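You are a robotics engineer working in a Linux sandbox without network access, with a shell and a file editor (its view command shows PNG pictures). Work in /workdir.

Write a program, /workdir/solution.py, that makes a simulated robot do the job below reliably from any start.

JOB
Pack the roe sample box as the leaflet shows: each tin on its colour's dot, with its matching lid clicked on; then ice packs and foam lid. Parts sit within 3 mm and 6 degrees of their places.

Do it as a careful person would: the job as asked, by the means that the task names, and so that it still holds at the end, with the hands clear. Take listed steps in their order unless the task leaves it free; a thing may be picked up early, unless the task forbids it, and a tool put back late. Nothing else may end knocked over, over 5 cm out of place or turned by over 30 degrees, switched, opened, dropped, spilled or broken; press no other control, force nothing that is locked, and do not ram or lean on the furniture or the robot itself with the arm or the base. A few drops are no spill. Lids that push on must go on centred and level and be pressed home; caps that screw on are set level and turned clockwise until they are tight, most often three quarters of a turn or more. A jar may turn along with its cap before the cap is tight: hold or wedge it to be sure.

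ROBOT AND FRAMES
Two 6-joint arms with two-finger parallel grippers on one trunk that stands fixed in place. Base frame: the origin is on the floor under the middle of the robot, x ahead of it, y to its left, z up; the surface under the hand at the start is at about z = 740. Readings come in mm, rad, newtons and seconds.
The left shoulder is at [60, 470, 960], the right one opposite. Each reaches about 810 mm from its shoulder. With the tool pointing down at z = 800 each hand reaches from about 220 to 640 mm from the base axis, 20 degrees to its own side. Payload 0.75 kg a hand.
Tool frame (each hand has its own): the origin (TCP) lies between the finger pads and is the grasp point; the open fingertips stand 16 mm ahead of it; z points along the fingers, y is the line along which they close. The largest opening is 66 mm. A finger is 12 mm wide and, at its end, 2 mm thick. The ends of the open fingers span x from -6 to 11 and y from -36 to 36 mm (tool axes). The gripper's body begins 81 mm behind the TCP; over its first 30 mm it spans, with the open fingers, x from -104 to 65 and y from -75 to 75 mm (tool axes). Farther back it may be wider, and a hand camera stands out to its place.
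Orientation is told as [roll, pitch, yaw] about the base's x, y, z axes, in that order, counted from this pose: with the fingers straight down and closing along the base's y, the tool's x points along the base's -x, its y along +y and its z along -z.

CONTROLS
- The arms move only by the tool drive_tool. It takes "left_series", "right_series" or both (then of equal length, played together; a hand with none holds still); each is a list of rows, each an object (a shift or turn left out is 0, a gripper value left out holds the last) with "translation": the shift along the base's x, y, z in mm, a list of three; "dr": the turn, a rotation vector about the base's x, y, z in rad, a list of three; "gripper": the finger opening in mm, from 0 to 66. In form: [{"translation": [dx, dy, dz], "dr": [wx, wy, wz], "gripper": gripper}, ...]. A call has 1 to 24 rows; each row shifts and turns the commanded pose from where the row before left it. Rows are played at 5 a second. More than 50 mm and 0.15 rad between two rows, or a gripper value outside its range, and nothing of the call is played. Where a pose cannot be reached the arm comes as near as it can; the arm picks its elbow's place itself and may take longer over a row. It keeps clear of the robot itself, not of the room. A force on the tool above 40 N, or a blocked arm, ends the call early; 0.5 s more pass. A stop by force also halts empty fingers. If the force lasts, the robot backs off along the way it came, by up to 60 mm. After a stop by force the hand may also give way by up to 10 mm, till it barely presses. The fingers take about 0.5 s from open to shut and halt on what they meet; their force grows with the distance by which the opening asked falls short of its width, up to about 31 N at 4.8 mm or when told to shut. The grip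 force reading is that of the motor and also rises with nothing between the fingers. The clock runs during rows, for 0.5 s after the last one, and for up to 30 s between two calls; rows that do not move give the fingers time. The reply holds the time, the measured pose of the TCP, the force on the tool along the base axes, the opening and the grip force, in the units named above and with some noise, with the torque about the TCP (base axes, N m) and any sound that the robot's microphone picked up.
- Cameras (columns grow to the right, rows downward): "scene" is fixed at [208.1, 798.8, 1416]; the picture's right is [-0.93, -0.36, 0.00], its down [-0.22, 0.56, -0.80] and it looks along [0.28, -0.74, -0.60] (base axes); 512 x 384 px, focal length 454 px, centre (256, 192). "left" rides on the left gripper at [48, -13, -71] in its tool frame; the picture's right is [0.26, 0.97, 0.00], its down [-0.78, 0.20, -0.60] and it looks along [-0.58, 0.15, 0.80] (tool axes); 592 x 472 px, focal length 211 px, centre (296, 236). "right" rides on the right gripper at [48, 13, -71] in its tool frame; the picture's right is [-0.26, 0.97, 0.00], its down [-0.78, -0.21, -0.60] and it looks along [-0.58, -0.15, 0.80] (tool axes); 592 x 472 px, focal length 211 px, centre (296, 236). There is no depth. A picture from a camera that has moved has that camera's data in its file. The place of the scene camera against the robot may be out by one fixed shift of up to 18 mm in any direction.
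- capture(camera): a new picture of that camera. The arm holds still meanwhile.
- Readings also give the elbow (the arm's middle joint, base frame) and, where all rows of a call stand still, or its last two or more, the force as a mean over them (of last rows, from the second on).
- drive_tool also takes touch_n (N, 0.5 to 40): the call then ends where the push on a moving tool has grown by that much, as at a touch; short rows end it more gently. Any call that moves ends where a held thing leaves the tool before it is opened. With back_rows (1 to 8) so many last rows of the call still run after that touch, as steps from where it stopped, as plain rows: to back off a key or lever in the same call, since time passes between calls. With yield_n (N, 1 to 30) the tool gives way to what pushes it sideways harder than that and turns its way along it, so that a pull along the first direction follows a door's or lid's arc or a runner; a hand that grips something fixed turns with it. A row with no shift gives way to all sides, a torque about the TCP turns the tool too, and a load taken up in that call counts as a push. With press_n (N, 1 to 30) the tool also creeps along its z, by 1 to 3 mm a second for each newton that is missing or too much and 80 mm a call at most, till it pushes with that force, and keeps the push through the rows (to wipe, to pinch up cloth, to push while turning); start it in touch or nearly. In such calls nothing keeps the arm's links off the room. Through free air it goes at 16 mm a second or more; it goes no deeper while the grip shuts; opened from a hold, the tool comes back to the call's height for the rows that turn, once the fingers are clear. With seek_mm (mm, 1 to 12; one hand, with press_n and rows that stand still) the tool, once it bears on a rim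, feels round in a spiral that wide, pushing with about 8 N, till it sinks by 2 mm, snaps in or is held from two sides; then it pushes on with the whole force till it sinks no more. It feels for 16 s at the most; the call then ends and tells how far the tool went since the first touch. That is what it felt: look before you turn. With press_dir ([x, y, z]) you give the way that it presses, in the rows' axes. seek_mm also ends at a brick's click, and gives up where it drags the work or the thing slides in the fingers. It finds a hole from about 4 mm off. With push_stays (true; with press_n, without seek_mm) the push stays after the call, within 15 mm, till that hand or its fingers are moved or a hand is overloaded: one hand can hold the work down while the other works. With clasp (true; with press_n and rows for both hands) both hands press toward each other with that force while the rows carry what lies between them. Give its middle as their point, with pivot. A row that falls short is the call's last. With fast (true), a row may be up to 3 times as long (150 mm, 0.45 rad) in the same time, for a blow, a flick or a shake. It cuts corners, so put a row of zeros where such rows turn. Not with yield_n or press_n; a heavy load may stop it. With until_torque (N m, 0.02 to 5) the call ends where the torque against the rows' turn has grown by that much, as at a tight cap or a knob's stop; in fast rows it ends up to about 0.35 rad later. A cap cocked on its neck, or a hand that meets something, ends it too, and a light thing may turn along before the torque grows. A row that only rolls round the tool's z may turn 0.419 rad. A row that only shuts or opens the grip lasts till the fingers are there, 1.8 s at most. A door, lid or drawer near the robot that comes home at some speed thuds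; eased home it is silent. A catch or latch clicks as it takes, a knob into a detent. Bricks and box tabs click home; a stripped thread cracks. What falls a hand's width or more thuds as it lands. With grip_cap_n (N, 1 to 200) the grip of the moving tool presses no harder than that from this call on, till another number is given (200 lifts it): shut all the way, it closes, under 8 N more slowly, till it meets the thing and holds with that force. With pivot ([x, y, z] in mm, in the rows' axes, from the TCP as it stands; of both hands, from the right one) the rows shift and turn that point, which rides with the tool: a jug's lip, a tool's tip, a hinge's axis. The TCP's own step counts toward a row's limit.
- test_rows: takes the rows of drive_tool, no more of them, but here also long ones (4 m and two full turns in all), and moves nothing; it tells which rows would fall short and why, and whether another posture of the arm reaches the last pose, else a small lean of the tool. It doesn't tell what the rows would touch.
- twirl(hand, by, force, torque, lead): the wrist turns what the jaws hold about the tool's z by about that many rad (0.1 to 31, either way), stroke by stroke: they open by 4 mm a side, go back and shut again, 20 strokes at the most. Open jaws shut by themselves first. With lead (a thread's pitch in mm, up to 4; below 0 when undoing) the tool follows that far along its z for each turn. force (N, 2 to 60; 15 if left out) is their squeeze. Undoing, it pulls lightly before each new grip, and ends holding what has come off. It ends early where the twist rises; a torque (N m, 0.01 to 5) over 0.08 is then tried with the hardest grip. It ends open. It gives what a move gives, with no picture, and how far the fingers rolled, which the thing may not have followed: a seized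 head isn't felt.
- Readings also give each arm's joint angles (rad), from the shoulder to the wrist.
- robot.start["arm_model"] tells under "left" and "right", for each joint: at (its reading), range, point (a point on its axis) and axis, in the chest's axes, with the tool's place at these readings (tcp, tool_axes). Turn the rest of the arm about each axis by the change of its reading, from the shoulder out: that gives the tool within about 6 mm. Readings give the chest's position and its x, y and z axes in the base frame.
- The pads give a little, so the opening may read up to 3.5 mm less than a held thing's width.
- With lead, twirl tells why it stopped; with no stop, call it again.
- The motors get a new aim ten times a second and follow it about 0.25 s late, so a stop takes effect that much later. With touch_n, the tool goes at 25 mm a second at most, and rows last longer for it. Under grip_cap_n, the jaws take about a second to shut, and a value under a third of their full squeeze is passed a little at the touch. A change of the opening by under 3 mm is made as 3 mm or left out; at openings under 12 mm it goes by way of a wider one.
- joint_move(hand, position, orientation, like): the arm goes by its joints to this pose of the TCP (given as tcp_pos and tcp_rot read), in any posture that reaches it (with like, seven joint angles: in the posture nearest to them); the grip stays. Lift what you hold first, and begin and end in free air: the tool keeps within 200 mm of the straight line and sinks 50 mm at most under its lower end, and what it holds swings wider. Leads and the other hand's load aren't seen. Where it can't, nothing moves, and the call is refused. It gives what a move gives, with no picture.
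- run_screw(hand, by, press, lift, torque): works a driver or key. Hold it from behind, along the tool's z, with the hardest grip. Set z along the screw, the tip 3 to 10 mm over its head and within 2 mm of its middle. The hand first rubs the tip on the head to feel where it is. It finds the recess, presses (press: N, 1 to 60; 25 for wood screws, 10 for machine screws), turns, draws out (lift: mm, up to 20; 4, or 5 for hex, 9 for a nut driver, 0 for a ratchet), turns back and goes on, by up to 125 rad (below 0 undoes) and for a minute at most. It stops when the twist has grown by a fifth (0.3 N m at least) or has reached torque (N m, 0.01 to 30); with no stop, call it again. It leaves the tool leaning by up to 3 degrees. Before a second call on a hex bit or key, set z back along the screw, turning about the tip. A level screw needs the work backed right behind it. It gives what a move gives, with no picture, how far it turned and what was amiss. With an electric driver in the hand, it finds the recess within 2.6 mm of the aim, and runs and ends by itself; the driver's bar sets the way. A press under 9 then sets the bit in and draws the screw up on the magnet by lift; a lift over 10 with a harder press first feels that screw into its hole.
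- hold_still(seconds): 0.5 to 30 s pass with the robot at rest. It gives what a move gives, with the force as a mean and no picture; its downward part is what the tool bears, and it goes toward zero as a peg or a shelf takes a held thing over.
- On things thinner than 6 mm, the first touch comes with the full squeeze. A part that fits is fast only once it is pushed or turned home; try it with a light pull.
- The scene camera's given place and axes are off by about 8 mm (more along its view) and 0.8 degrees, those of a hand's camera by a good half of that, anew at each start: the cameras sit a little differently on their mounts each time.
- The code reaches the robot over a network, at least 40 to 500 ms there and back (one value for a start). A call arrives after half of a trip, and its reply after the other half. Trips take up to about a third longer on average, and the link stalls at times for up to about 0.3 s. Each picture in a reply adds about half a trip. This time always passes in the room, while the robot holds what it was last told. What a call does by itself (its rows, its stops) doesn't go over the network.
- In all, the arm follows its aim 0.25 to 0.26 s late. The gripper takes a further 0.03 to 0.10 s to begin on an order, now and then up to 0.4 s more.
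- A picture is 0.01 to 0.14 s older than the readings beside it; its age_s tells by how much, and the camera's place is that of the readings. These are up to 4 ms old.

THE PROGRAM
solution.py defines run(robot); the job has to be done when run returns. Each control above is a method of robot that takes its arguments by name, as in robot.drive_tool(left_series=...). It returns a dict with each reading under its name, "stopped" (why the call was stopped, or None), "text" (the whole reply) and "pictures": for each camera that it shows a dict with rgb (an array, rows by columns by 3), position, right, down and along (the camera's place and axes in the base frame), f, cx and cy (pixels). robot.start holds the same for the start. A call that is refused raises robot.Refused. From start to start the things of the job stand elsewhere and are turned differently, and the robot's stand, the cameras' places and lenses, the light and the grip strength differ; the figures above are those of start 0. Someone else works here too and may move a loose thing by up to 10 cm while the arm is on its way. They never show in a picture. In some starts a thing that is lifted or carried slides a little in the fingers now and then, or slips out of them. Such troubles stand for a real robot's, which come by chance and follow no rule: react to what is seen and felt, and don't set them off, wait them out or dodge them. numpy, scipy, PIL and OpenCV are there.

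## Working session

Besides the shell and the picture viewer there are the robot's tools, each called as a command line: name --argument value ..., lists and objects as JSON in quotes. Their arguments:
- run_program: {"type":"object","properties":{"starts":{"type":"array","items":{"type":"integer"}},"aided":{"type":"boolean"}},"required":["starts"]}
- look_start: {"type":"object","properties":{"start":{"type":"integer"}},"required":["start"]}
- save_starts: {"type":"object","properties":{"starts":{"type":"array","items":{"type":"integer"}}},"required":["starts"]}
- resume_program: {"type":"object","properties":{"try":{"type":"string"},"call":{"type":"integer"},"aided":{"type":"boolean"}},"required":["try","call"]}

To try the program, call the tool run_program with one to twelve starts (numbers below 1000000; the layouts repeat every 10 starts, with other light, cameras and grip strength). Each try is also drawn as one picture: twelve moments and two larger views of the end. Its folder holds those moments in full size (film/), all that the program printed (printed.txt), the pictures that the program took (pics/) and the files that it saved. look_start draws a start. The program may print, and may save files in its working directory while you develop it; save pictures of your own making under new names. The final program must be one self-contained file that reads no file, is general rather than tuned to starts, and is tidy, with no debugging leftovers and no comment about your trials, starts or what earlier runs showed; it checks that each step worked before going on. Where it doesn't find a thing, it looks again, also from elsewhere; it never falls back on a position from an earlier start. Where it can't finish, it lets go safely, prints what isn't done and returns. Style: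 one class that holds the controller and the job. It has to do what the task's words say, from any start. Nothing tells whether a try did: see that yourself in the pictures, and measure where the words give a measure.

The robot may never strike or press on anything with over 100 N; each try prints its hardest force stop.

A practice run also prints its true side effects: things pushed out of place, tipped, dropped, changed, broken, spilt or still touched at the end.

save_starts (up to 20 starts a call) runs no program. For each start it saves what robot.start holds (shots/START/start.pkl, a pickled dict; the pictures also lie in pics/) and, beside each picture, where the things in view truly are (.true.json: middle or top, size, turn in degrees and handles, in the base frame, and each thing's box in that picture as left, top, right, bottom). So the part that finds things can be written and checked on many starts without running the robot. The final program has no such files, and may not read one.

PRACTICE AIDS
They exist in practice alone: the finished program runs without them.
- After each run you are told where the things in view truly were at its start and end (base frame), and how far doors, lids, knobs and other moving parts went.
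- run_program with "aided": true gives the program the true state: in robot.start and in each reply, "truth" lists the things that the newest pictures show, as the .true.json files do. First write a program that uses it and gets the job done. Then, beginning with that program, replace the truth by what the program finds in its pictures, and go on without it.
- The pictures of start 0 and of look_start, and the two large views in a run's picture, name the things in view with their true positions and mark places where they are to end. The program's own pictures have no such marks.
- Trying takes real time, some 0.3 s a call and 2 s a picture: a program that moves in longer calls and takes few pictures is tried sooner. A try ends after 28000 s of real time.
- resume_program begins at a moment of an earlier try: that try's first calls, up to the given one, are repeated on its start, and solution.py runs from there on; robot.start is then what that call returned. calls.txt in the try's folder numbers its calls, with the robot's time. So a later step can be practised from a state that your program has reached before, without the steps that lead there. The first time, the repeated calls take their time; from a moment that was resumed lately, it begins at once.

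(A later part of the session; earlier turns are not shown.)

```bash
cd /workdir && wc -l src/*.py && cat src/f_job.py
```

```text
   157 src/a_head.py
    21 src/a_init.py
   410 src/b_see.py
   211 src/b_things.py
   179 src/c_move.py
   230 src/d_plan.py
    74 src/e_survey.py
   318 src/f_job.py
   227 src/g_lost.py
    55 src/h_work.py
  1882 total

    # ------------------------------------------------------------------ taking and placing

    def look_round(self, point, height=250):
        """Pictures of what is round a point, from four sides."""
        hand = min(HANDS, key=lambda one: abs(np.linalg.norm(point[:2] - self.shoulder[one][:2]) - 450))
        axes, views = turn("z", self.bearing(hand, point)), []
        for out, aside, twist in ((0, -60, -1.1), (-70, 0, 0), (50, 0, 0), (0, 60, 1.1)):
            tool = self.viewpoint(hand, np.r_[point[:2], TABLE] + axes @ [out, aside, 0], height, twist)
            if tool is not None:
                self.travel(hand, tool)
                if self.opening[hand] < WIDE - 1:
                    self.grip(hand, WIDE)
                views.append(self.look(hand))
                self.prepare(views[-1])
        return views

    def choose_thing(self):
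        """Of the things that are due, the one that is easiest to pack, and how to take it. While there is none, look again."""
        due = self.due()
        for shift in (None, 1.0, -1.0):
            if shift:
                self.survey(shift)
            seating = {colour: self.seating(colour) for colour in {step.colour for step in due}}
            for choose in (self.choose_grasp, self.choose_draw):
                ways = [(choose(thing.kind, thing.pose, self.obstacles(thing), seating[thing.colour]), thing)
                        for thing in self.things if thing.kind == due[0].kind and thing.colour in seating]
                if any(grasp.cost < np.inf for grasp, _ in ways):
                    return min(ways, key=lambda way: way[0].cost)
        raise LookupError("none was found within reach")

    def approach(self, grasp, thing, sight):
        """Bring the open fingers down to just above a thing, sighting it again on the way."""
        hand, thing.pose = grasp.hand, grasp.place
        self.travel(hand, raised(thing.pose @ grasp.hold, 75))
        self.grip(hand, WIDE)
        for search, height in ((12, 45), (5, 22), (4, None)):
            thing.pose = sight(self.look(hand), thing, search)
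            if np.isinf(self.rate(hand, thing.pose[None], grasp.hold[None], grasp.opening, self.obstacles(thing))):
                raise RuntimeError("something is in the way")
            if height == 22 and grasp.opening < WIDE:
                self.grip(hand, grasp.opening)
            if height and self.glide(hand, raised(thing.pose @ grasp.hold, height), stride=8, rest=1):
                raise RuntimeError("the fingers met something")

    def sight_again(self, view, thing, search):
        """See a thing on the table again. If it has been moved, bring the list up to date."""
        place, kind, colour = thing.pose, thing.kind, thing.colour
        self.take_stock(view)
        fit = self.sight_thing(view, kind, place, search)
        if fit.sound and fit.kind == kind and fit.colour in (colour, None):
            return upright(self.learn(view, fit), TABLE)
        self.forget(thing)
        if fit.sound:
            self.enter(view, fit)
        else:
            for other in self.look_round(place[:3, 3]):
                self.take_stock(other)
        raise RuntimeError("it was not where it had been seen")

    def pick(self):
        """Take the next thing from the table, or draw it to where it can be taken."""
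        grasp, thing = self.choose_thing()
        if thing.kind == "cover":
            self.inspect(grasp.hand, grasp.hold)
        self.approach(grasp, thing, self.sight_again)
        if grasp.draw is not None:
            self.draw(grasp.hand, thing, grasp.hold, grasp.draw)
            for view in self.look_round(thing.pose[:3, 3]):
                self.take_stock(view)
        else:
            thing.origin, thing.tries = thing.pose, 0
            self.take(grasp.hand, thing, grasp.hold, grasp.opening)
            self.forget(thing)
            self.bare |= self.footprint(thing.kind, thing.pose, 4)

    def draw(self, hand, thing, hold, shift):
        """Bear on a thing with the closed fingertips from just above it, and draw it along the table."""
        tool = thing.pose @ hold
        if not self.lower(hand, raised(pose(carry(thing.pose, DRAW[thing.kind]) - self.fingertip(tool)) @ tool, 2)):
            raise RuntimeError("the fingers did not get onto it")
        bear = {"press_n": 4, "press_dir": [0, 0, -1]}
        self.play(hand, [{}] * 6, **bear)
        self.glide(hand, pose(shift) @ self.tool(hand), stride=8, rest=1, **bear)
        self.glide(hand, raised(self.tool(hand), 60), stride=8, rest=1)
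        thing.pose, thing.weight = pose(shift) @ thing.pose, 0.01

    def take(self, hand, thing, hold, opening):
        """Go down round a thing from just above it, and shut the fingers on it."""
        if not self.lower(hand, thing.pose @ hold):
            raise RuntimeError("the fingers did not get round it")
        self.grip(hand, 0, grip_cap_n=FOAM_GRIP if thing.kind == "cover" else FULL_GRIP)
        if not -4 < self.opening[hand] - GRASP[thing.kind][1] < 1:
            self.grip(hand, opening)
            raise RuntimeError("the grip missed")
        sits = inverse(self.tool(hand)) @ thing.pose
        pitch = np.arctan2(sits[0, 2], -sits[2, 2])
        self.held = Record(hand=hand, kind=thing.kind, colour=thing.colour, origin=thing.origin, tries=thing.tries,
                           pose=pose(sits[:3, 3] * [1, 0, 1], turn("y", -pitch) @ TOOL_DOWN[:3, :3]))

    def carrying(self):
        """The true pose of the held thing."""
        return self.tool(self.held.hand) @ self.held.pose

    def sink(self, goal):
        """Lower the held thing to a pose; gives how far above it something stopped it."""
        self.creep(self.held.hand, between(self.carrying(), goal)[:3])
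        return self.carrying()[2, 3] - goal[2, 3]

    def let_go(self, opening):
        """Open the fingers and draw them off upward. Gives the pose in which the thing was left."""
        hand, place = self.held.hand, self.carrying()
        self.grip(hand, opening)
        self.held = None
        self.glide(hand, raised(self.tool(hand), 45), stride=8, rest=1)
        return place

    def set_down(self):
        """Stand the held thing on the table, where it can be taken in a better way. The hand eases off before it opens."""
        if self.held.kind in ROUND and self.held.pose[2, 2] > -0.3:
            return self.turn_over()
        self.relay_cost = 2 * RELAY_COST
        held, place = self.held, self.choose_spot()
        self.travel(held.hand, raised(place @ inverse(held.pose), 70))
        view = self.look(held.hand)
        self.sight_held(view)
        self.take_stock(view)
        if self.clearance(carry(place, self.rim(held.kind)), self.obstacles()).min() < 5:
            raise RuntimeError("something is in the way")
        self.glide(held.hand, raised(place @ inverse(held.pose), 12), stride=8, rest=1)
        self.sink(raised(place, 4))
        if not any(self.sink(raised(place, height)) > 3 for height in (-1, -5, -9, -13)):
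            self.bare &= ~self.footprint(held.kind, place, 40)
            raise RuntimeError("the table was not felt")
        self.creep(held.hand, [0, 0, 4])
        if lean(place) > 1:
            self.lose(held, self.let_go(WIDE))
        else:
            self.stand(held, self.let_go(GRASP[held.kind][2]))

    def align(self):
        """Measure the held thing against the box, in one picture."""
        view = self.look(self.held.hand)
        if not self.sight_held(view):
            raise RuntimeError("it does not show in the fingers")
        return self.sight_box(view)

    def insert(self, step, seat):
        """Lower the held thing into its seat, given in the box's frame. Gives whether it went in.

        The way down is a slope on which no joint turns back, so that friction doesn't spoil the last small steps.
        """
        hand, place = self.held.hand, self.box_pose() @ seat
        axes = turn("z", self.bearing(hand, place[:3, 3]))
        wrist, forearm = self.links(hand, self.joints_for(hand, place @ inverse(self.held.pose)))[4]
        by_shoulder, by_elbow = (-arm[2] / np.hypot(*arm[:2]) for arm in (wrist - self.shoulder[hand], forearm[:, 0]))
        side = np.copysign(0.3, axes[:, 1] @ (self.box_pose() - place)[:3, 3])
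        slope = axes @ [min(0.7 * by_shoulder + 0.3 * by_elbow, 0.3), side, 0]

        def level(height):
            return pose(slope * max(height - 1, 0) + [0, 0, step.gate + height]) @ self.box_pose() @ seat

        self.travel(hand, level(48) @ inverse(self.held.pose))
        self.align()
        self.glide(hand, level(29) @ inverse(self.held.pose), stride=6, rest=1)
        self.align()
        for _ in range(3):
            askew = between(self.carrying(), level(0))[3:]
            if np.hypot(*askew[:2]) < 0.025 and (step.kind in ROUND or abs(askew[2]) < 0.005):
                break
            self.glide(hand, level(29) @ inverse(self.held.pose), stride=6, rest=1)
            self.align()
        seen = step.kind == "cover"
        for heights in ((22, 16, 11), (7, 4, 1)):
            for height in heights:
                self.sink(level(height))
            seen |= self.align()
            if distance(self.carrying(), level(heights[-1])) > 12:
                return False
        if not seen or step.kind in ROUND and lean(self.carrying()) > 0.065:
            return False
        self.loosen_box()
        return self.enter_seat(step, level(-7)) and (step.kind in ROUND or self.jiggle(step, seat))

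    def enter_seat(self, step, inside):
        """Go on to a pose 7 mm inside a seat, and then down to its floor. Gives whether the held thing got there.

        A lid that has caught on its tin's rim is not pushed on, for it would wedge.
        """
        if not any(self.sink(inside) < 3.5 for _ in range(2)) and step.kind != "lid":
            self.play(self.held.hand, [{}] * 3, press_n=6, seek_mm=4, press_dir=[0, 0, -1])
        if self.carrying()[2, 3] > inside[2, 3] + 3.5:
            return False
        if step.kind == "lid" and self.sight_held(self.look(self.held.hand)) and lean(self.carrying()) > 0.1:
            return False
        down = any(self.sink(upright(self.carrying(), inside[2, 3] + 6.5 - step.gate)) < 3.5 for _ in range(3))
        return down or step.kind not in ROUND

    def back_off(self):
        """Lift the held lid off its tin. Cocked, it would jam and take the tin along: so level it first, about its top edge."""
        held = self.held
        self.sight_held(self.look(held.hand))
        place = upright(self.carrying(), carry(self.carrying(), self.rim("lid"))[:, 2].max())
        for height in (0, 25):
            self.glide(held.hand, raised(place, height) @ inverse(held.pose), stride=4, rest=1)

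    def jiggle(self, step, seat):
        """A long thing that catches on one side tilts in the fingers. Lead it round its seat, bearing down, till it drops in."""
        hand = self.held.hand
        for radius in (3.5, 5.5, None):
            self.align()
            if self.sits_well(step, inverse(self.box_pose()) @ self.carrying()):
                return True
            if radius:
                tool, middle = self.tool(hand), between(self.carrying(), self.box_pose() @ seat)[:3] * [1, 1, 0]
                circle = [middle + radius * turn("z", angle)[:, 0] for angle in np.arange(9) * np.pi / 4]
                self.follow(hand, [pose(shift) @ tool for shift in circle + [middle]], rest=2, press_n=3, press_dir=[0, 0, -1])
                self.loosen_box()
        return False

    def sits_well(self, step, place):
        """Whether a pose, given in the box's frame, is in a step's seat all round."""
        proud = carry(place, self.rim(step.kind))[:, 2].max() - step.seat[2, 3]
        return distance(place, step.seat) < 4.5 and proud < step.gate / 2

    def press(self, hand, step):
        """Press a lid home with the closed fingertips, straight down on its middle; gently if it has clicked already."""
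        self.grip(hand, 0)
        tool, top = self.tool(hand), carry(self.box_pose() @ step.seat, [0, 0, SIZE["lid"][2] + 1])
        goal = pose(top - self.fingertip(tool)) @ tool
        self.glide(hand, raised(goal, 12), stride=8, rest=1)
        self.glide(hand, raised(goal, -2), stride=5, rest=1)
        way, pushed, snaps = self.push_direction(hand), 0.0, self.snaps
        for force in (12, 18, 23) if snaps > step.snaps else (12, 18, 23, 27, 30, 33, 36):
            more = np.clip(min(force - self.push(hand), 37 - np.linalg.norm(self.reply[hand + "_wrist_force"])), 0, 8)
            stop = self.creep(hand, way * more)
            pushed = 0.0 if stop else pushed + more
            if stop or self.snaps > snaps:
                break
        self.creep(hand, -way * pushed)
        self.loosen_box()
        self.glide(hand, raised(goal, 35), stride=8, rest=1)
        step.presses += 1

    def check_seat(self, hand, step):
        """See how a thing that was let go has come to rest in the box. Gives whether it sits well."""
        seen = False
        for rise in (45, 70, 95):
            if np.linalg.norm(between(self.tool(hand), raised(step.release, rise))[:3]) > 15:
                self.glide(hand, raised(step.release, rise), rest=1)
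            view = self.look(hand)
            self.sight_box(view)
            found = self.sight_seated(view, step)
            if found is not None:
                step.found, seen = found, True
                if self.sits_well(step, found):
                    return True
        if not seen:
            step.found = None
            self.lose(step.thing, self.box_pose() @ step.seat)
            raise RuntimeError("it does not show in its seat")
        return False

    def put_in(self):
        """Seat the held thing and let go of it, or set it down for a new grip.

        An ice pack may sit a little deeper in the fingers than planned, for the wall beside its slot is rounded.
        """
        held, ways = self.held, []
        for step in self.due():
            if step.colour == held.colour:
                places, costs = self.rate_seat(held.hand, step, inverse(held.pose)[None], leeway=1.0 * (held.kind == "pack"))
                ways.append((costs.min(), step, places[costs.argmin()]))
        cost, step, place = min(ways, key=lambda way: way[0])
        if cost > self.relay_cost + 3 or held.tries == len(RETRY_SHIFTS):
            return self.set_down()
        seat, step.snaps = inverse(self.box_pose()) @ place @ pose([*RETRY_SHIFTS[held.tries], 0]), self.snaps
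        held.tries += 1
        if not self.insert(step, seat):
            raise RuntimeError("it did not go in")
        step.thing, step.release, step.found = held, self.tool(held.hand), step.seat
        self.let_go(step.opening)

    def secure(self, step):
        """Check a thing that was let go in the box and press a lid home. What doesn't sit well is taken again.

        A lid is home when it has clicked, or when it has borne the full force many times and sits well.
        """
        thing = step.thing
        if self.check_seat(thing.hand, step):
            if step.kind == "lid":
                self.press(thing.hand, step)
            if step.kind != "lid" or self.snaps > step.snaps or step.presses > 4:
                step.found, step.done, self.relay_cost = step.seat, True, RELAY_COST
                return
            if step.presses != 3:
                raise RuntimeError("it did not click")
        self.take_back(step)
        raise RuntimeError("it did not sit well")

    def take_back(self, step):
        """Take a thing out of its seat again, by the hold that it was let go from."""
        thing, hold = step.thing, inverse(step.thing.pose)
        hold = raised(hold, GRASP[step.kind][0] - carry(hold, [0, 0, TIP])[2])
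        ways = self.alike(step.kind, self.box_pose() @ step.found)
        place = min(ways, key=lambda way: np.linalg.norm(between(way @ hold, step.release)[3:]))
        self.grip(thing.hand, step.opening)
        self.glide(thing.hand, raised(place @ hold, 22), stride=8, rest=1)
        self.take(thing.hand, Record(**{**vars(thing), "pose": place}), hold, step.opening)
        step.found = None

    def inspect(self, hand, hold):
        """A last look into the box, from where the hand will bring the foam lid, which hides the box from it."""
        places, costs = self.rate_seat(hand, self.steps[-1], hold[None])
        if np.isfinite(costs.min()):
            for height in (70, 30):
                self.travel(hand, raised(places[costs.argmin()] @ hold, height))
                self.sight_box(self.look(hand))
```

```bash
cd /workdir && cat src/a_head.py src/a_init.py
```

```text
"""Pack the roe sample box: tins, their lids, the ice packs, the foam lid.

Lengths are in mm, angles in rad. A pose is a 4 x 4 matrix. A thing's own frame
stands in the middle of its underside, with x along its length.
"""
from collections import Counter
from contextlib import suppress
from itertools import product
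from types import SimpleNamespace as Record

import cv2
import numpy as np
from scipy.spatial.transform import Rotation

HANDS = ("left", "right")
UPPER_ARM, FOREARM, HAND_LENGTH = np.array([60.0, 0.0, 300.0]), 300.0, 199.7
TOOL_DOWN = np.diag([-1.0, 1.0, -1.0, 1.0])
FLANGE = np.array([[0.0, 0.0, 1.0], [0.0, 1.0, 0.0], [-1.0, 0.0, 0.0]])
TIP = 16.0                      # the fingertips stand this far ahead of the TCP
WIDE = 66.0                     # largest opening
SLACK = np.array([2.0, 11.0, 6.5, 1.5, 3.0, 2.0]) * 1e-3    # by which friction keeps each joint behind its aim
STIFFNESS = np.array([43.0, 265.0, 227.0, 11.0, 37.0, 10.0])  # of the joints, N m per rad
JOINT_LOW, JOINT_HIGH = np.array([[-2.0, -1.0, 0.5, -1.9, 0.22, -2.7], [2.0, 1.18, 2.85, 1.9, 2.05, 2.7]])

# The table's level defines the height in the world frame; the arms are calibrated to it.
TABLE = 740.0
FLAT = "pack lying flat"        # a fallen ice pack is sought and taken as a kind of its own
# Half length, half width and height.
SIZE = {"tin": (23.0, 23.0, 34.0), "lid": (26.5, 26.5, 12.0), "pack": (60.0, 10.0, 40.0), FLAT: (60.0, 20.0, 20.0),
        "cover": (163.0, 93.0, 22.0), "box": (163.0, 93.0, 62.0)}
ROUND, PACKS, COLOURS = ("tin", "lid"), ("pack", FLAT), ("orange", "black", "yellow")
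NAMES = {"tin": "tin", "lid": "tin lid", "pack": "ice pack", "cover": "foam lid"}
MARK = {"tin": 21.5, "lid": 21.15}  # radius of the sharpest ring on top: a tin's mouth, a lid's print
UNDERSIDE = {"tin": 21.5, "lid": 23.3}  # the same below: a tin's base, a lid's mouth
LABEL = (3.0, 21.8)             # heights of the edges of a tin's label
BOX_WALL, BOX_FLOOR, BOX_DECK, BOX_ROUNDING = 16.0, 14.0, 26.0, 6.0
BLOCK_ROUNDING = 1.1            # of the edges of ice packs and foam lid
POCKETS = [(x, y) for x in (-70.0, 0.0, 70.0) for y in (-35.0, 35.0)]
POCKET_RADIUS, DOT_RADIUS = 23.7, 15.7
SLOTS, SLOT_SIZE = (-122.0, 122.0), (10.8, 60.8)
HANDLE = (50.0, 13.0, 44.0)     # of the foam lid ("cover")
PLUG = 7.0                      # of the foam lid, below its plate
# Height of the fingertips on a thing, its width there, and the opening to take it with.
GRASP = {"tin": (22.0, 46.0, WIDE), "lid": (5.0, 53.0, WIDE), "pack": (31.0, 20.0, 44.0), FLAT: (7.0, 40.0, 62.0),
         "cover": (30.0, 25.0, 56.0)}
FULL_GRIP, FOAM_GRIP = 200, 9   # limits of the grip in N
# Where a fingertip bears on a thing to draw it toward its -x, so that it neither swerves nor tips.
DRAW = {"tin": (20.0, 0.0, 34.0), "lid": (0.0, 0.0, 12.0), "pack": (-38.0, 0.0, 40.0), FLAT: (-38.0, 0.0, 20.0),
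        "cover": (-120.0, 0.0, 22.0)}
# Height of a thing's seat in the box, how deep it sinks into it, and by how much the fingers open there.
SEAT = {"tin": (14.0, 12.0, 10.0), "lid": (38.0, 10.7, 7.0), "pack": (14.0, 12.0, 5.0), "cover": (62.0 - PLUG, PLUG, 30.0)}
# How far a dropped thing tends to stray and to spin, and how much it may lean.
STRAY = {"tin": (120, 0, np.pi), "lid": (120, 0, np.pi), "pack": (90, 0.6, 1.0), FLAT: (90, 0.8, 1.0), "cover": (70, 0.25, 0.45)}
# Searches for a dropped thing: the camera's height, the least merit of a find, and whether the whole table is scoured first.
SEARCHES = ((260, 150, False), (330, 90, False), (260, 90, True), (210, 60, False))
OVERTURNED = ((90, 5), (110, 5), (135, 0), (160, 0), (180, 0))  # holds on a fallen tin or lid: lean in degrees, slide
RETRY_SHIFTS = [(0, 0), (-1.5, 0), (1.5, 0)]   # of the aim at a seat; along the camera's view, where sight is least sure
CLEAR = TABLE + 92.0            # what is moved about stays above this level
SLANT_COST = 50.0               # for each rad that a hand with a lid leans more than it has to
RELAY_COST = 12.0               # of setting a thing down for a new grip, against the costs of poses; a second time, double
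PATIENCE = 24                   # goes at taking, placing or checking, for one step
LEAFLET_SLOPE, LEAFLET_HEIGHT = 2.5, 260.0

# Grid of the views from above.
CELL, GRID_X, GRID_Y = 2.5, (170.0, 900.0), (-900.0, 700.0)


def turn(axis, angle):
    return Rotation.from_rotvec(np.eye(3)["xyz".index(axis)] * angle).as_matrix()


def pose(position=(0, 0, 0), rotation=np.eye(3)):
    matrix = np.eye(4)
    matrix[:3, :3], matrix[:3, 3] = rotation, position
    return matrix


def inverse(matrix):
    return pose(-matrix[:3, :3].T @ matrix[:3, 3], matrix[:3, :3].T)


def carry(matrix, points):
    return np.asarray(points, float) @ matrix[:3, :3].T + matrix[:3, 3]


def nudge(matrix, step):
    """The pose shifted by step[:3] and turned about its own origin by step[3:] (world axes)."""
    return pose(matrix[:3, 3] + step[:3], Rotation.from_rotvec(step[3:]).as_matrix() @ matrix[:3, :3])


def between(start, end):
    """The step that nudges start to end."""
    return np.r_[end[:3, 3] - start[:3, 3], Rotation.from_matrix(end[:3, :3] @ start[:3, :3].T).as_rotvec()]


def play_about(place, pivot, sizes):
    """The covariance of a nudge to a pose that may shift along its own axes, and turn about them at a pivot."""
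    effect = np.kron(np.eye(2), place[:3, :3])
    effect[:3, 3:] = np.cross(place[:3, :3].T, place[:3, 3] - pivot).T
    return effect * np.square(sizes) @ effect.T


def heading(matrix):
    return np.arctan2(matrix[1, 0], matrix[0, 0])


def lean(matrix):
    return np.arccos(np.clip(matrix[2, 2], -1, 1))


def slant(tools):
    """How far tools lean from straight down."""
    return np.arccos(np.clip(-tools[..., 2, 2], -1, 1))


def distance(one, other):
    return np.linalg.norm(one[:2, 3] - other[:2, 3])


def upright(matrix, height):
    return pose([*matrix[:2, 3], height], turn("z", heading(matrix)))


def raised(matrix, height):
    return pose([0, 0, height]) @ matrix


def pointing(tip, bearing, tilt, side=0.0):
    """The tool with its fingertips at a point, leaning from straight down toward a bearing."""
    axes = turn("z", bearing) @ turn("x", side) @ turn("y", -tilt) @ TOOL_DOWN[:3, :3]
    return pose(np.asarray(tip, float) - TIP * axes[:, 2], axes)


def wrap(angle, period=2 * np.pi):
    return (angle + period / 2) % period - period / 2


def ring(x, y, z, radius, count=48, thin=False):
    """Points on a level circle, each with its tangent and whether it is a thin line or an edge (seven columns)."""
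    a = np.arange(count) * 2 * np.pi / count
    return np.c_[x + radius * np.cos(a), y + radius * np.sin(a), z + 0 * a, -np.sin(a), np.cos(a), 0 * a, thin + 0 * a]


def line(start, end, count, inset=0.0, way=1):
    """Points on a straight edge, in the same form."""
    start, end = np.array(start, float), np.array(end, float)
    length = np.linalg.norm(end - start)
    along = np.linspace(inset, length - inset, count)[:, None] / length
    return np.c_[start + along * (end - start), np.tile([*(way * (end - start) / length), 0], (count, 1))]


def corners(a, b, z):
    return np.array([[a, b, z], [-a, b, z], [-a, -b, z], [a, -b, z]], float)


FLIP = pose([0, 0, SIZE["tin"][2]], turn("x", np.pi))   # turns a tin over where it is
PLINTH = (pose([-20, 0, TABLE]), 200, 700, 145, 0)      # the robot's own platform, as an obstacle


class Packer:
    """The controller and the job."""

    def __init__(self, robot):
        self.robot, start = robot, robot.start
        self.shoulder = {hand: np.add(start["chest position"], start["arm_model"][hand]["point"][1]) for hand in HANDS}
        self.read, self.opening, self.snaps = {}, {}, 0
        self.keep_readings(start)
        self.given_mount = {hand: inverse(self.read[hand]) @ self.camera_pose(start["pictures"][hand]) for hand in HANDS}
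        self.mount = dict(self.given_mount)
        self.balance = {hand: np.ones(3, np.float32) for hand in HANDS}
        self.slack = {hand: np.zeros(6) for hand in HANDS}
        x, y = np.meshgrid(np.arange(*GRID_X, CELL), np.arange(*GRID_Y, CELL), indexing="ij")
        self.grid = np.dstack([x, y, 0 * x])
        self.bare, self.pale, self.leaflet = np.zeros(x.shape, bool), np.zeros(x.shape, bool), 0 * x
        self.things, self.steps, self.held, self.lost = [], [], None, None
        self.parked, self.relay_cost = set(), RELAY_COST
        self.start_calibration()
```

```bash
cd /workdir && cat src/g_lost.py src/h_work.py src/e_survey.py
```

```text
    # ------------------------------------------------------------------ what was dropped

    def likeness(self, view, lost):
        """For each pixel, how much it speaks for a lost thing being there (-1 to 1).

        A tin's metal may look like anything, so what counts most is what shows on the box or where the table was bare.
        """
        table, blues, pale = view.masks
        red, green, blue = cv2.split(cv2.GaussianBlur(view.rgb, (0, 0), 0.7) + 4)
        warm, dark = blue < 0.7 * red, (green < 0.4 * np.percentile(green, 97)) & (red > 0.8 * green)
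        metal = warm | (green > 245) | ~table & ~blues & (view.boxed == 0)
        like = {"tin": metal | dark & (lost.colour == "black"), "lid": dark if lost.colour == "black" else warm,
                "pack": blues, FLAT: blues, "cover": pale}[lost.kind]
        known = self.cover_up(view, self.known() + [("box", self.box_pose())] * (lost.kind == "cover"), 1)
        pixels = np.dstack(np.indices(known.shape)[::-1]).reshape(-1, 2)
        rays = np.c_[(pixels - view.centre) / view.f, np.ones(len(pixels))] @ view.camera[:3, :3].T
        ground = view.camera[:3, 3] + rays * (TABLE - view.camera[2, 3]) / np.minimum(rays[:, 2:], -0.01)
        familiar = (self.bare & self.table)[self.cells(ground)].reshape(known.shape) | (view.boxed > 0)
        signs = np.where(like, np.where(familiar, 1 - 0.6 * known, 0.1), -1) * (1 - view.hidden)
        return cv2.GaussianBlur(signs.astype(np.float32), (0, 0), 1.5)

    def possible(self, kind, middles, axes):
        """In which of some poses a thing can lie: over the table, not too high, and not where one of its kind is known."""
        half = np.array(SIZE[kind]) * [1, 1, 0.5]
        sideways = np.hypot(*(axes[:, 2, :2] * half[:2]).T) if kind in ROUND else abs(axes[:, 2, :2]) @ half[:2]
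        low = middles[:, 2] - sideways - abs(axes[:, 2, 2]) * half[2] - TABLE
        gaps = self.clearance(middles, self.solids([thing for thing in self.known() if kind.startswith(thing[0])]))
        table = (cv2.dilate(self.table.astype(np.uint8), np.ones((25, 25))) > 0) & (self.leaflet == 0)
        return (low > -10) & (low < 72) & (gaps > 1) & table[self.cells(middles)]

    def scour(self, lost):
        """Look over the whole table. Gives the point outside the box at which most speaks for a lost thing."""
        signs, weights = np.zeros(self.bare.shape), np.ones(self.bare.shape)
        for view in [view for hand in HANDS for view in self.sweep(hand, 0)]:
            self.aim_view(view)
            self.prepare(view)
            shown = self.below(view, 1.0) * self.from_above(view, view.boxed == 0, TABLE + 12)
            signs += shown * (self.from_above(view, self.likeness(view, lost), TABLE + 12) + 1)
            weights += shown
        score = cv2.filter2D(signs / weights, -1, self.disc(0, 20)) * self.bare * self.table
        return self.grid[np.unravel_index(score.argmax(), score.shape)] + [0, 0, TABLE]

    def guess_lost(self, lost, centre, count=32000, kept=75):
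        """Poses round a point that fit a lost thing's colour in all pictures: many are tried at random, and the best improved."""
        half, chance = np.array(SIZE[lost.kind]) * [1, 1, 0.5], np.random.default_rng(len(lost.views))
        hull = (self.hull(lost.kind) - [0, 0, half[2]])[::1 if lost.kind in ROUND else 3]
        points = np.vstack([hull * (1 - 2 / half), hull * 0.4, hull * (1 + 6 / half)])
        weights = np.repeat([1.0, 0.5, -0.8], len(hull)) / len(hull)
        signs = [self.likeness(view, lost) for view in lost.views]

        def score(middles, axes):
            cloud = points @ np.swapaxes(axes, 1, 2) + middles[:, None]
            total = sum(self.sample(sign, self.project(view, cloud)) @ weights for view, sign in zip(lost.views, signs))
            return np.where(self.possible(lost.kind, middles, axes), total, -np.inf)

        def leaders(middles, scores, number):
            chosen = []
            for k in np.argsort(-scores)[:20 * number]:
                if len(chosen) < number and (np.linalg.norm(middles[chosen] - middles[k], axis=1) < 35).sum() < number / 3:
                    chosen.append(k)
            return chosen

        stray, spin, most = STRAY[lost.kind]
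        middles = centre + chance.normal(size=(count, 3)) * stray * chance.choice([0.25, 0.5, 1.0], (count, 1))
        middles[:, 2] = TABLE + half[2] + chance.uniform(0, 64, count)
        toward, leans = chance.uniform(0, 2 * np.pi, count), most * np.clip(chance.uniform(-0.6, 1.2, count), 0, 1)
        headings = heading(lost.pose) + spin * chance.normal(size=count)
        axes = Rotation.from_euler("ZYZ", np.c_[toward, leans, headings - toward]).as_matrix()
        best = leaders(middles, score(middles, axes), 3 * kept)
        middles, axes = middles[best], axes[best]
        for size in (12, 8, 6, 4, 3, 2):
            steps = chance.normal(size=(len(best) * 40, 6)) * size * np.r_[1, 1, 1.5, [0.3 / half[0]] * 3]
            steps[::40] = 0
            turns = Rotation.from_rotvec(steps[:, 3:]).as_matrix()
            tried = (np.repeat(middles, 40, 0) + steps[:, :3], turns @ np.repeat(axes, 40, 0))
            scores = score(*tried).reshape(-1, 40)
            middles, axes = (part[40 * np.arange(len(best)) + scores.argmax(1)] for part in tried)
        return [pose(middles[k], axes[k]) @ pose([0, 0, -half[2]]) for k in leaders(middles, scores.max(1), kept)]

    def lay(self, kind, place):
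        """How a thing that has nothing to lean on rests on the table: on the side that is most nearly down. Else None."""
        half, up = np.array(SIZE[kind]) * [1, 1, 0.5], place[2, :3]
        hull = carry(place, self.hull(kind))
        if self.clearance(hull, self.obstacles()).min() < 6:
            return None
        rest = max(up * (np.array([[1, 1, 0], [0, 0, 1]]) if kind in ROUND else np.eye(3)), key=np.linalg.norm)
        rest /= np.linalg.norm(rest)
        axes = place[:3, :3] @ Rotation.from_quat([*np.cross(rest, up), 1 + rest @ up]).as_matrix()
        return pose([*hull.mean(0)[:2], TABLE + np.linalg.norm(rest * half)], axes) @ pose([0, 0, -half[2]])

    def sight_free(self, view, kind, guess, search):
        """Fit a thing that may lie in any way, within about so many mm of a guess."""
        sizes, lying = search * np.r_[1, 1, 1, [1 / SIZE[kind][0]] * 3], self.lay(kind, guess)
        if lying is not None:
            guess, sizes[2:5] = lying, (2.5, 0.012, 0.012)
        prior = np.diag(sizes ** 2)
        span = np.clip(search / self.range_to(view, guess) * view.f / 100, 3, 16)
        fit = max((self.fit(view, kind, guess, prior, reaches, hidden=view.hidden)
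                   for reaches in ((round(span), round(span * 0.6) + 1, 2, 1.5), (2, 1.5))), key=lambda one: one.count)
        fit.sound = fit.share > 0.45 and fit.shown > 0.3
        fit.pose = raised(fit.pose, max(TABLE - 2 - carry(fit.pose, self.hull(kind))[:, 2].min(), 0))
        return fit

    def upside_down(self, views, place):
        """Whether a tin lies the other way up than in a pose, as told by the grain of its roe; None if no end shows."""
        x, y = np.meshgrid(*[np.arange(-12.0, 12.1)] * 2)
        best, wrong = 1.3e-3, None
        for view in views:
            for top, way in ((True, place), (False, place @ FLIP)):
                pixels = self.project(view, carry(way, np.dstack([x, y, 0 * x + SIZE["tin"][2]])))
                eye = carry(inverse(way), view.camera[:3, 3]) - [0, 0, SIZE["tin"][2]]
                if eye[2] / (eye @ eye) > best and not self.sample(view.hidden, pixels, 1).any():
                    patch = np.log(self.sample(view.rgb.sum(2), pixels) + 30)
                    fine = cv2.GaussianBlur(patch, (0, 0), 0.7) - cv2.GaussianBlur(patch, (0, 0), 1.5)
                    best, wrong = eye[2] / (eye @ eye), (np.median(abs(fine[3:-3, 3:-3])) > 0.011) != top
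        return wrong

    def settle(self, lost, place):
        """Fit a guess to the nearest pictures that show it. Gives by how many more edges fit than don't, and the pose."""
        middle = pose([0, 0, SIZE[lost.kind][2] / 2])
        views = [view for view in lost.views if lost.kind == "cover"
                 or not self.sample(view.hidden, self.project(view, (place @ middle)[None, :3, 3]), 1).any()]
        views, merits = sorted(views, key=lambda view: self.range_to(view, place))[:4], [0]
        for view, search in [(view, 8) for view in views[:3]] + [(view, 2.5) for view in views[::-1]]:
            fit = self.sight_free(view, lost.kind, place, search)
            place = fit.pose if fit.sound else place
            merits.append(fit.count * (2 - 1 / max(fit.share, 0.3)))
        possible = self.possible(lost.kind, (place @ middle)[None, :3, 3], place[None, :3, :3])[0]
        return sum(merits[-len(views):]) if possible else 0, place

    def spot_lost(self, lost, centre):
        """The merit, the likeliest pose and the kind of a lost thing, which may well be just where it was left."""
        finds = [(*self.settle(lost, lost.pose), lost.kind)]
        for kind in () if finds[0][0] > SEARCHES[0][1] else PACKS if lost.kind in PACKS else (lost.kind,):
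            sought = Record(**{**vars(lost), "kind": kind})
            finds += [(*self.settle(sought, guess), kind) for guess in self.guess_lost(sought, centre)]
        merit, place, kind = max(finds, key=lambda one: one[0])
        if kind == "tin":
            merit, place = max((self.settle(lost, way) for way in (place, place @ FLIP)), key=lambda one: one[0])
            place = place @ FLIP if self.upside_down(lost.views, place) else place
        return merit, place, kind

    def unflatten(self, view, place):
        """An ice pack's own frame in that of the pack lying flat. The longer line of its print is the upper one."""
        _, width, height = SIZE[FLAT]
        x, y = np.meshgrid(np.arange(-30.0, 30.1), np.arange(-16.0, 16.1))
        red, _, blue = cv2.split(self.sample(view.rgb, self.project(view, carry(place, np.dstack([x, y, 0 * x + height])))))
        ink = np.maximum(red / (blue + 4) - 0.6, 1e-4)
        outer, inner = (np.average(y[part], weights=ink[part]) for part in (abs(x) > 14, abs(x) < 10))
        top = 1 if outer > inner else -1
        return pose([0, -top * width, height / 2], turn("x", -top * np.pi / 2))

    def sight_fallen(self, view, lost, search):
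        """See a fallen thing again on the way down to it. The picture is kept, should the way prove to be wrong."""
        self.prepare(view)
        lost.views = [view]
        fit = self.sight_free(view, lost.kind, lost.pose, search * 0.7)
        if not fit.sound or lost.kind == "tin" and self.upside_down([view], fit.pose):
            raise RuntimeError("it was not where it had been seen")
        return fit.pose

    def lose(self, thing, place):
        """Take note that a thing has left the hand near a pose, and lift the hand clear."""
        self.held = None
        self.lost = Record(kind=thing.kind, colour=thing.colour, origin=thing.origin, pose=place, views=[], misses=0, tries=0)
        tool = self.tool(thing.hand)
        self.glide(thing.hand, raised(tool, max(TABLE + 180 - tool[2, 3], 0)), rest=1)

    def retrieve(self):
        """Find the lost thing and take it again; one that stands on the table is only listed. If unsure, look again."""
        lost = self.lost
        height, least, afar = SEARCHES[lost.misses]
        centre = self.scour(lost) if afar else lost.pose[:3, 3]
        lost.views += self.look_round(centre, height + 70 * (lost.kind == "cover"))
        merit, place, kind = self.spot_lost(lost, centre)
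        if merit > SEARCHES[-1][1]:
            lost.pose, lost.kind = place, kind
        if merit > least and kind != FLAT and carry(place, self.rim(kind))[:, 2].max() < TABLE + 7:
            self.stand(lost, place)
            self.lost = None
            for view in lost.views:
                self.take_stock(view)
        elif merit > least and (grasp := self.choose_fallen(lost)).cost < np.inf:
            self.take_fallen(lost, grasp)
        elif lost.misses + 1 < len(SEARCHES):
            lost.misses += 1
        elif merit > least:
            raise LookupError("it fell where it can't be taken")
        else:
            self.lost = None

    def choose_fallen(self, lost):
        """How to take a thing as it lies; where room is short, with the fingers less wide, or after drawing it clear."""
        seating, (_, width, opening) = self.seating(lost.colour), GRASP[lost.kind]
        if lost.kind == FLAT:
            seating = dict.fromkeys(HANDS, 0 * self.holds(FLAT)[2])
        for wide in (opening, width + 8):
            grasp = self.choose_grasp(lost.kind, lost.pose, self.obstacles(), seating, wide)
            if grasp.cost < np.inf:
                return grasp
        drawable = lost.kind == FLAT and lean(lost.pose) < 0.1
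        return self.choose_draw(FLAT, lost.pose, self.obstacles(), seating) if drawable else grasp

    def take_fallen(self, lost, grasp):
        """Take a fallen thing, or draw it to where it can be taken."""
        self.approach(grasp, lost, self.sight_fallen)
        view, lost.misses = lost.views.pop(), 0
        if grasp.draw is not None:
            return self.draw(grasp.hand, lost, grasp.hold, grasp.draw)
        self.take(grasp.hand, lost, grasp.hold, grasp.opening)
        self.lost = None
        if lost.kind == FLAT:
            self.held.kind, self.held.pose = "pack", self.held.pose @ self.unflatten(view, lost.pose)

    def turn_over(self):
        """Lean an overturned thing as near to upright as the hand can, close above a free spot, and let it topple."""
        held, hold = self.held, pointing([0, 0, 45], 0, 1.25)
        points, room = self.free_spots(held.kind)
        places = np.array([self.alike(held.kind, pose(point)) for point in points[::3]]).reshape(-1, 4, 4)
        costs = np.repeat(200 / room[::3], 24) + np.linalg.norm(places[:, :3, 3] - self.shoulder[held.hand], axis=1) / 80
        if len(places):
            costs += self.rate(held.hand, places, hold[None], WIDE, self.obstacles())[:, 0]
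        if not np.isfinite(costs).any():
            raise LookupError("there is no room to turn it over")
        self.travel(held.hand, places[costs.argmin()] @ hold)
        self.lose(held, self.let_go(WIDE))

    # ------------------------------------------------------------------ the job

    def go_on(self, go):
        """Do what comes next. A RuntimeError tells of a mishap after which it is worth going on."""
        if not self.steps:
            self.survey((0.0, 1.0, -1.0)[go % 3])
        elif self.slipped():
            self.lose(self.held, self.carrying())
        elif self.lost:
            self.retrieve()
        elif self.held:
            self.put_in()
        elif unchecked := [step for step in self.due() if step.found is not None]:
            self.secure(unchecked[0])
        else:
            self.pick()

    def pack(self):
        """Go through the steps, past mishaps and fits that come to nothing. A LookupError tells that the job can't be finished."""
        goes, mishap = Counter(), "no way to its seat was found"
        while not self.steps or self.due():
            stage = sum(not step.done for step in self.steps)
            if goes[stage] >= (PATIENCE if self.steps else 3):
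                raise LookupError(mishap)
            try:
                self.go_on(goes[stage])
            except (RuntimeError, ValueError) as trouble:
                mishap = trouble
                print(f"Trying again at step {len(self.steps) - stage + 1}: {mishap}")
            goes[stage] += 1

    def wind_up(self):
        """Set down whatever is still held, and take the hands clear."""
        for _ in range(4):
            with suppress(RuntimeError, ValueError, LookupError, self.robot.Refused):
                if self.slipped():
                    self.held = None
                if self.held:
                    self.set_down()
                for hand in sorted(set(HANDS) - self.parked):
                    self.park(hand)

    def work(self):
        """The whole job; where it can't be finished, leave things safe and tell what is left."""
        try:
            self.pack()
        except (LookupError, self.robot.Refused) as trouble:
            left = [f"{step.colour or ''} {NAMES[step.kind]}".strip() for step in self.steps if not step.done]
            print(f"Not packed: {', '.join(left) or 'everything'} ({trouble})")
        self.wind_up()


def run(robot):
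    Packer(robot).work()

    # ------------------------------------------------------------------ looking round

    def sweep(self, hand, shift):
        """Pictures of the table on two arcs round a shoulder, the camera's wide way along the arm."""
        inward, views = (1 if hand == "right" else -1), []
        for radius, twist, bearings in ((430, 1.4, np.linspace(-15, 72, 7)), (545, -1.4, np.linspace(70, -12, 8))):
            for bearing in inward * np.radians(bearings + 6 * shift):
                tip = self.shoulder[hand] + (radius - 25 * abs(shift)) * turn("z", bearing)[:, 0]
                self.travel(hand, pointing([*tip[:2], TABLE + 215], bearing + inward * twist * (-1 if shift else 1), 0))
                views.append(self.capture(hand))
        return views

    def find_box(self, views):
        """Find the box, calibrate both arms by it and read its dots. Gives the further pictures taken."""
        for view in views:
            self.aim_view(view)
            view.score, view.box = self.spot_box(view)
        best = max(views, key=lambda view: view.score)
        if best.score < 1.2:
            raise RuntimeError("the box was not found")
        self.box_found, closer = best.box, []
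        for hand in sorted(HANDS, key=lambda one: one != best.hand):
            for height, twist in ((250, 0.0), (210, 0.45), (190, -0.45)):
                tool = self.viewpoint(hand, carry(self.box_pose(), [0, 0, BOX_DECK]), height, twist)
                if tool is not None:
                    self.travel(hand, tool)
                    closer.append(self.look(hand))
                    closer[-1].score, closer[-1].box = self.spot_box(closer[-1])
        votes, calibrated = {pocket: Counter() for pocket in POCKETS}, set()
        for view in sorted(views + closer, key=lambda view: -view.score):
            self.aim_view(view)
            view.score, box = self.spot_box(view)
            clear = view.score > 1.2 and distance(box, self.box_pose()) < 60
            if (clear or view.hand in calibrated) and self.sight_box(view, box if clear else None):
                calibrated.add(view.hand)
                for pocket in POCKETS:
                    dot = self.box_pose() @ pose([*pocket, BOX_FLOOR])
                    if view.score > 2.5 and view.camera[2, 3] - dot[2, 3] > 1.2 * distance(view.camera, dot):
                        votes[pocket][self.colour_of(view, "dot", dot, self.cover_up(view))] += 1
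        self.dots = {pocket: max(COLOURS, key=votes[pocket].__getitem__) for pocket in POCKETS}
        if Counter(self.dots.values()) != Counter(COLOURS * 2):
            raise RuntimeError("the dots could not be read")
        return closer

    def survey(self, shift):
        """Look over the whole table; the first time, also calibrate cameras and arms, and list the steps."""
        views = []
        if not self.steps:
            self.start_calibration()
        for hand in HANDS:
            if self.opening[hand] < WIDE - 1:
                self.grip(hand, WIDE)
            mine = self.sweep(hand, shift)
            if not self.steps and not self.calibrate_camera(hand, mine):
                raise RuntimeError(f"the {hand} camera could not be calibrated")
            views += mine
        if not self.steps:
            views += self.find_box(views)
        self.bare[:] = self.pale[:] = False
        for view in views:
            self.aim_view(view)
            self.take_stock(view)
        self.spot_cover(views)
        self.table = self.spot_table(views)
        self.steps = self.steps or self.list_steps()

    def list_steps(self):
        """What goes where, in the leaflet's order."""
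        seats = [(kind, self.dots[pocket], pose([*pocket, SEAT[kind][0]])) for kind in ROUND for pocket in POCKETS]
        seats += [("pack", None, pose([x, 0, SEAT["pack"][0]], turn("z", np.pi / 2))) for x in SLOTS]
        seats += [("cover", None, pose([0, 0, SEAT["cover"][0]]))]
        return [Record(kind=kind, colour=colour, seat=seat, gate=SEAT[kind][1], opening=GRASP[kind][1] + SEAT[kind][2],
                       found=None, presses=0, done=False) for kind, colour, seat in seats]
```

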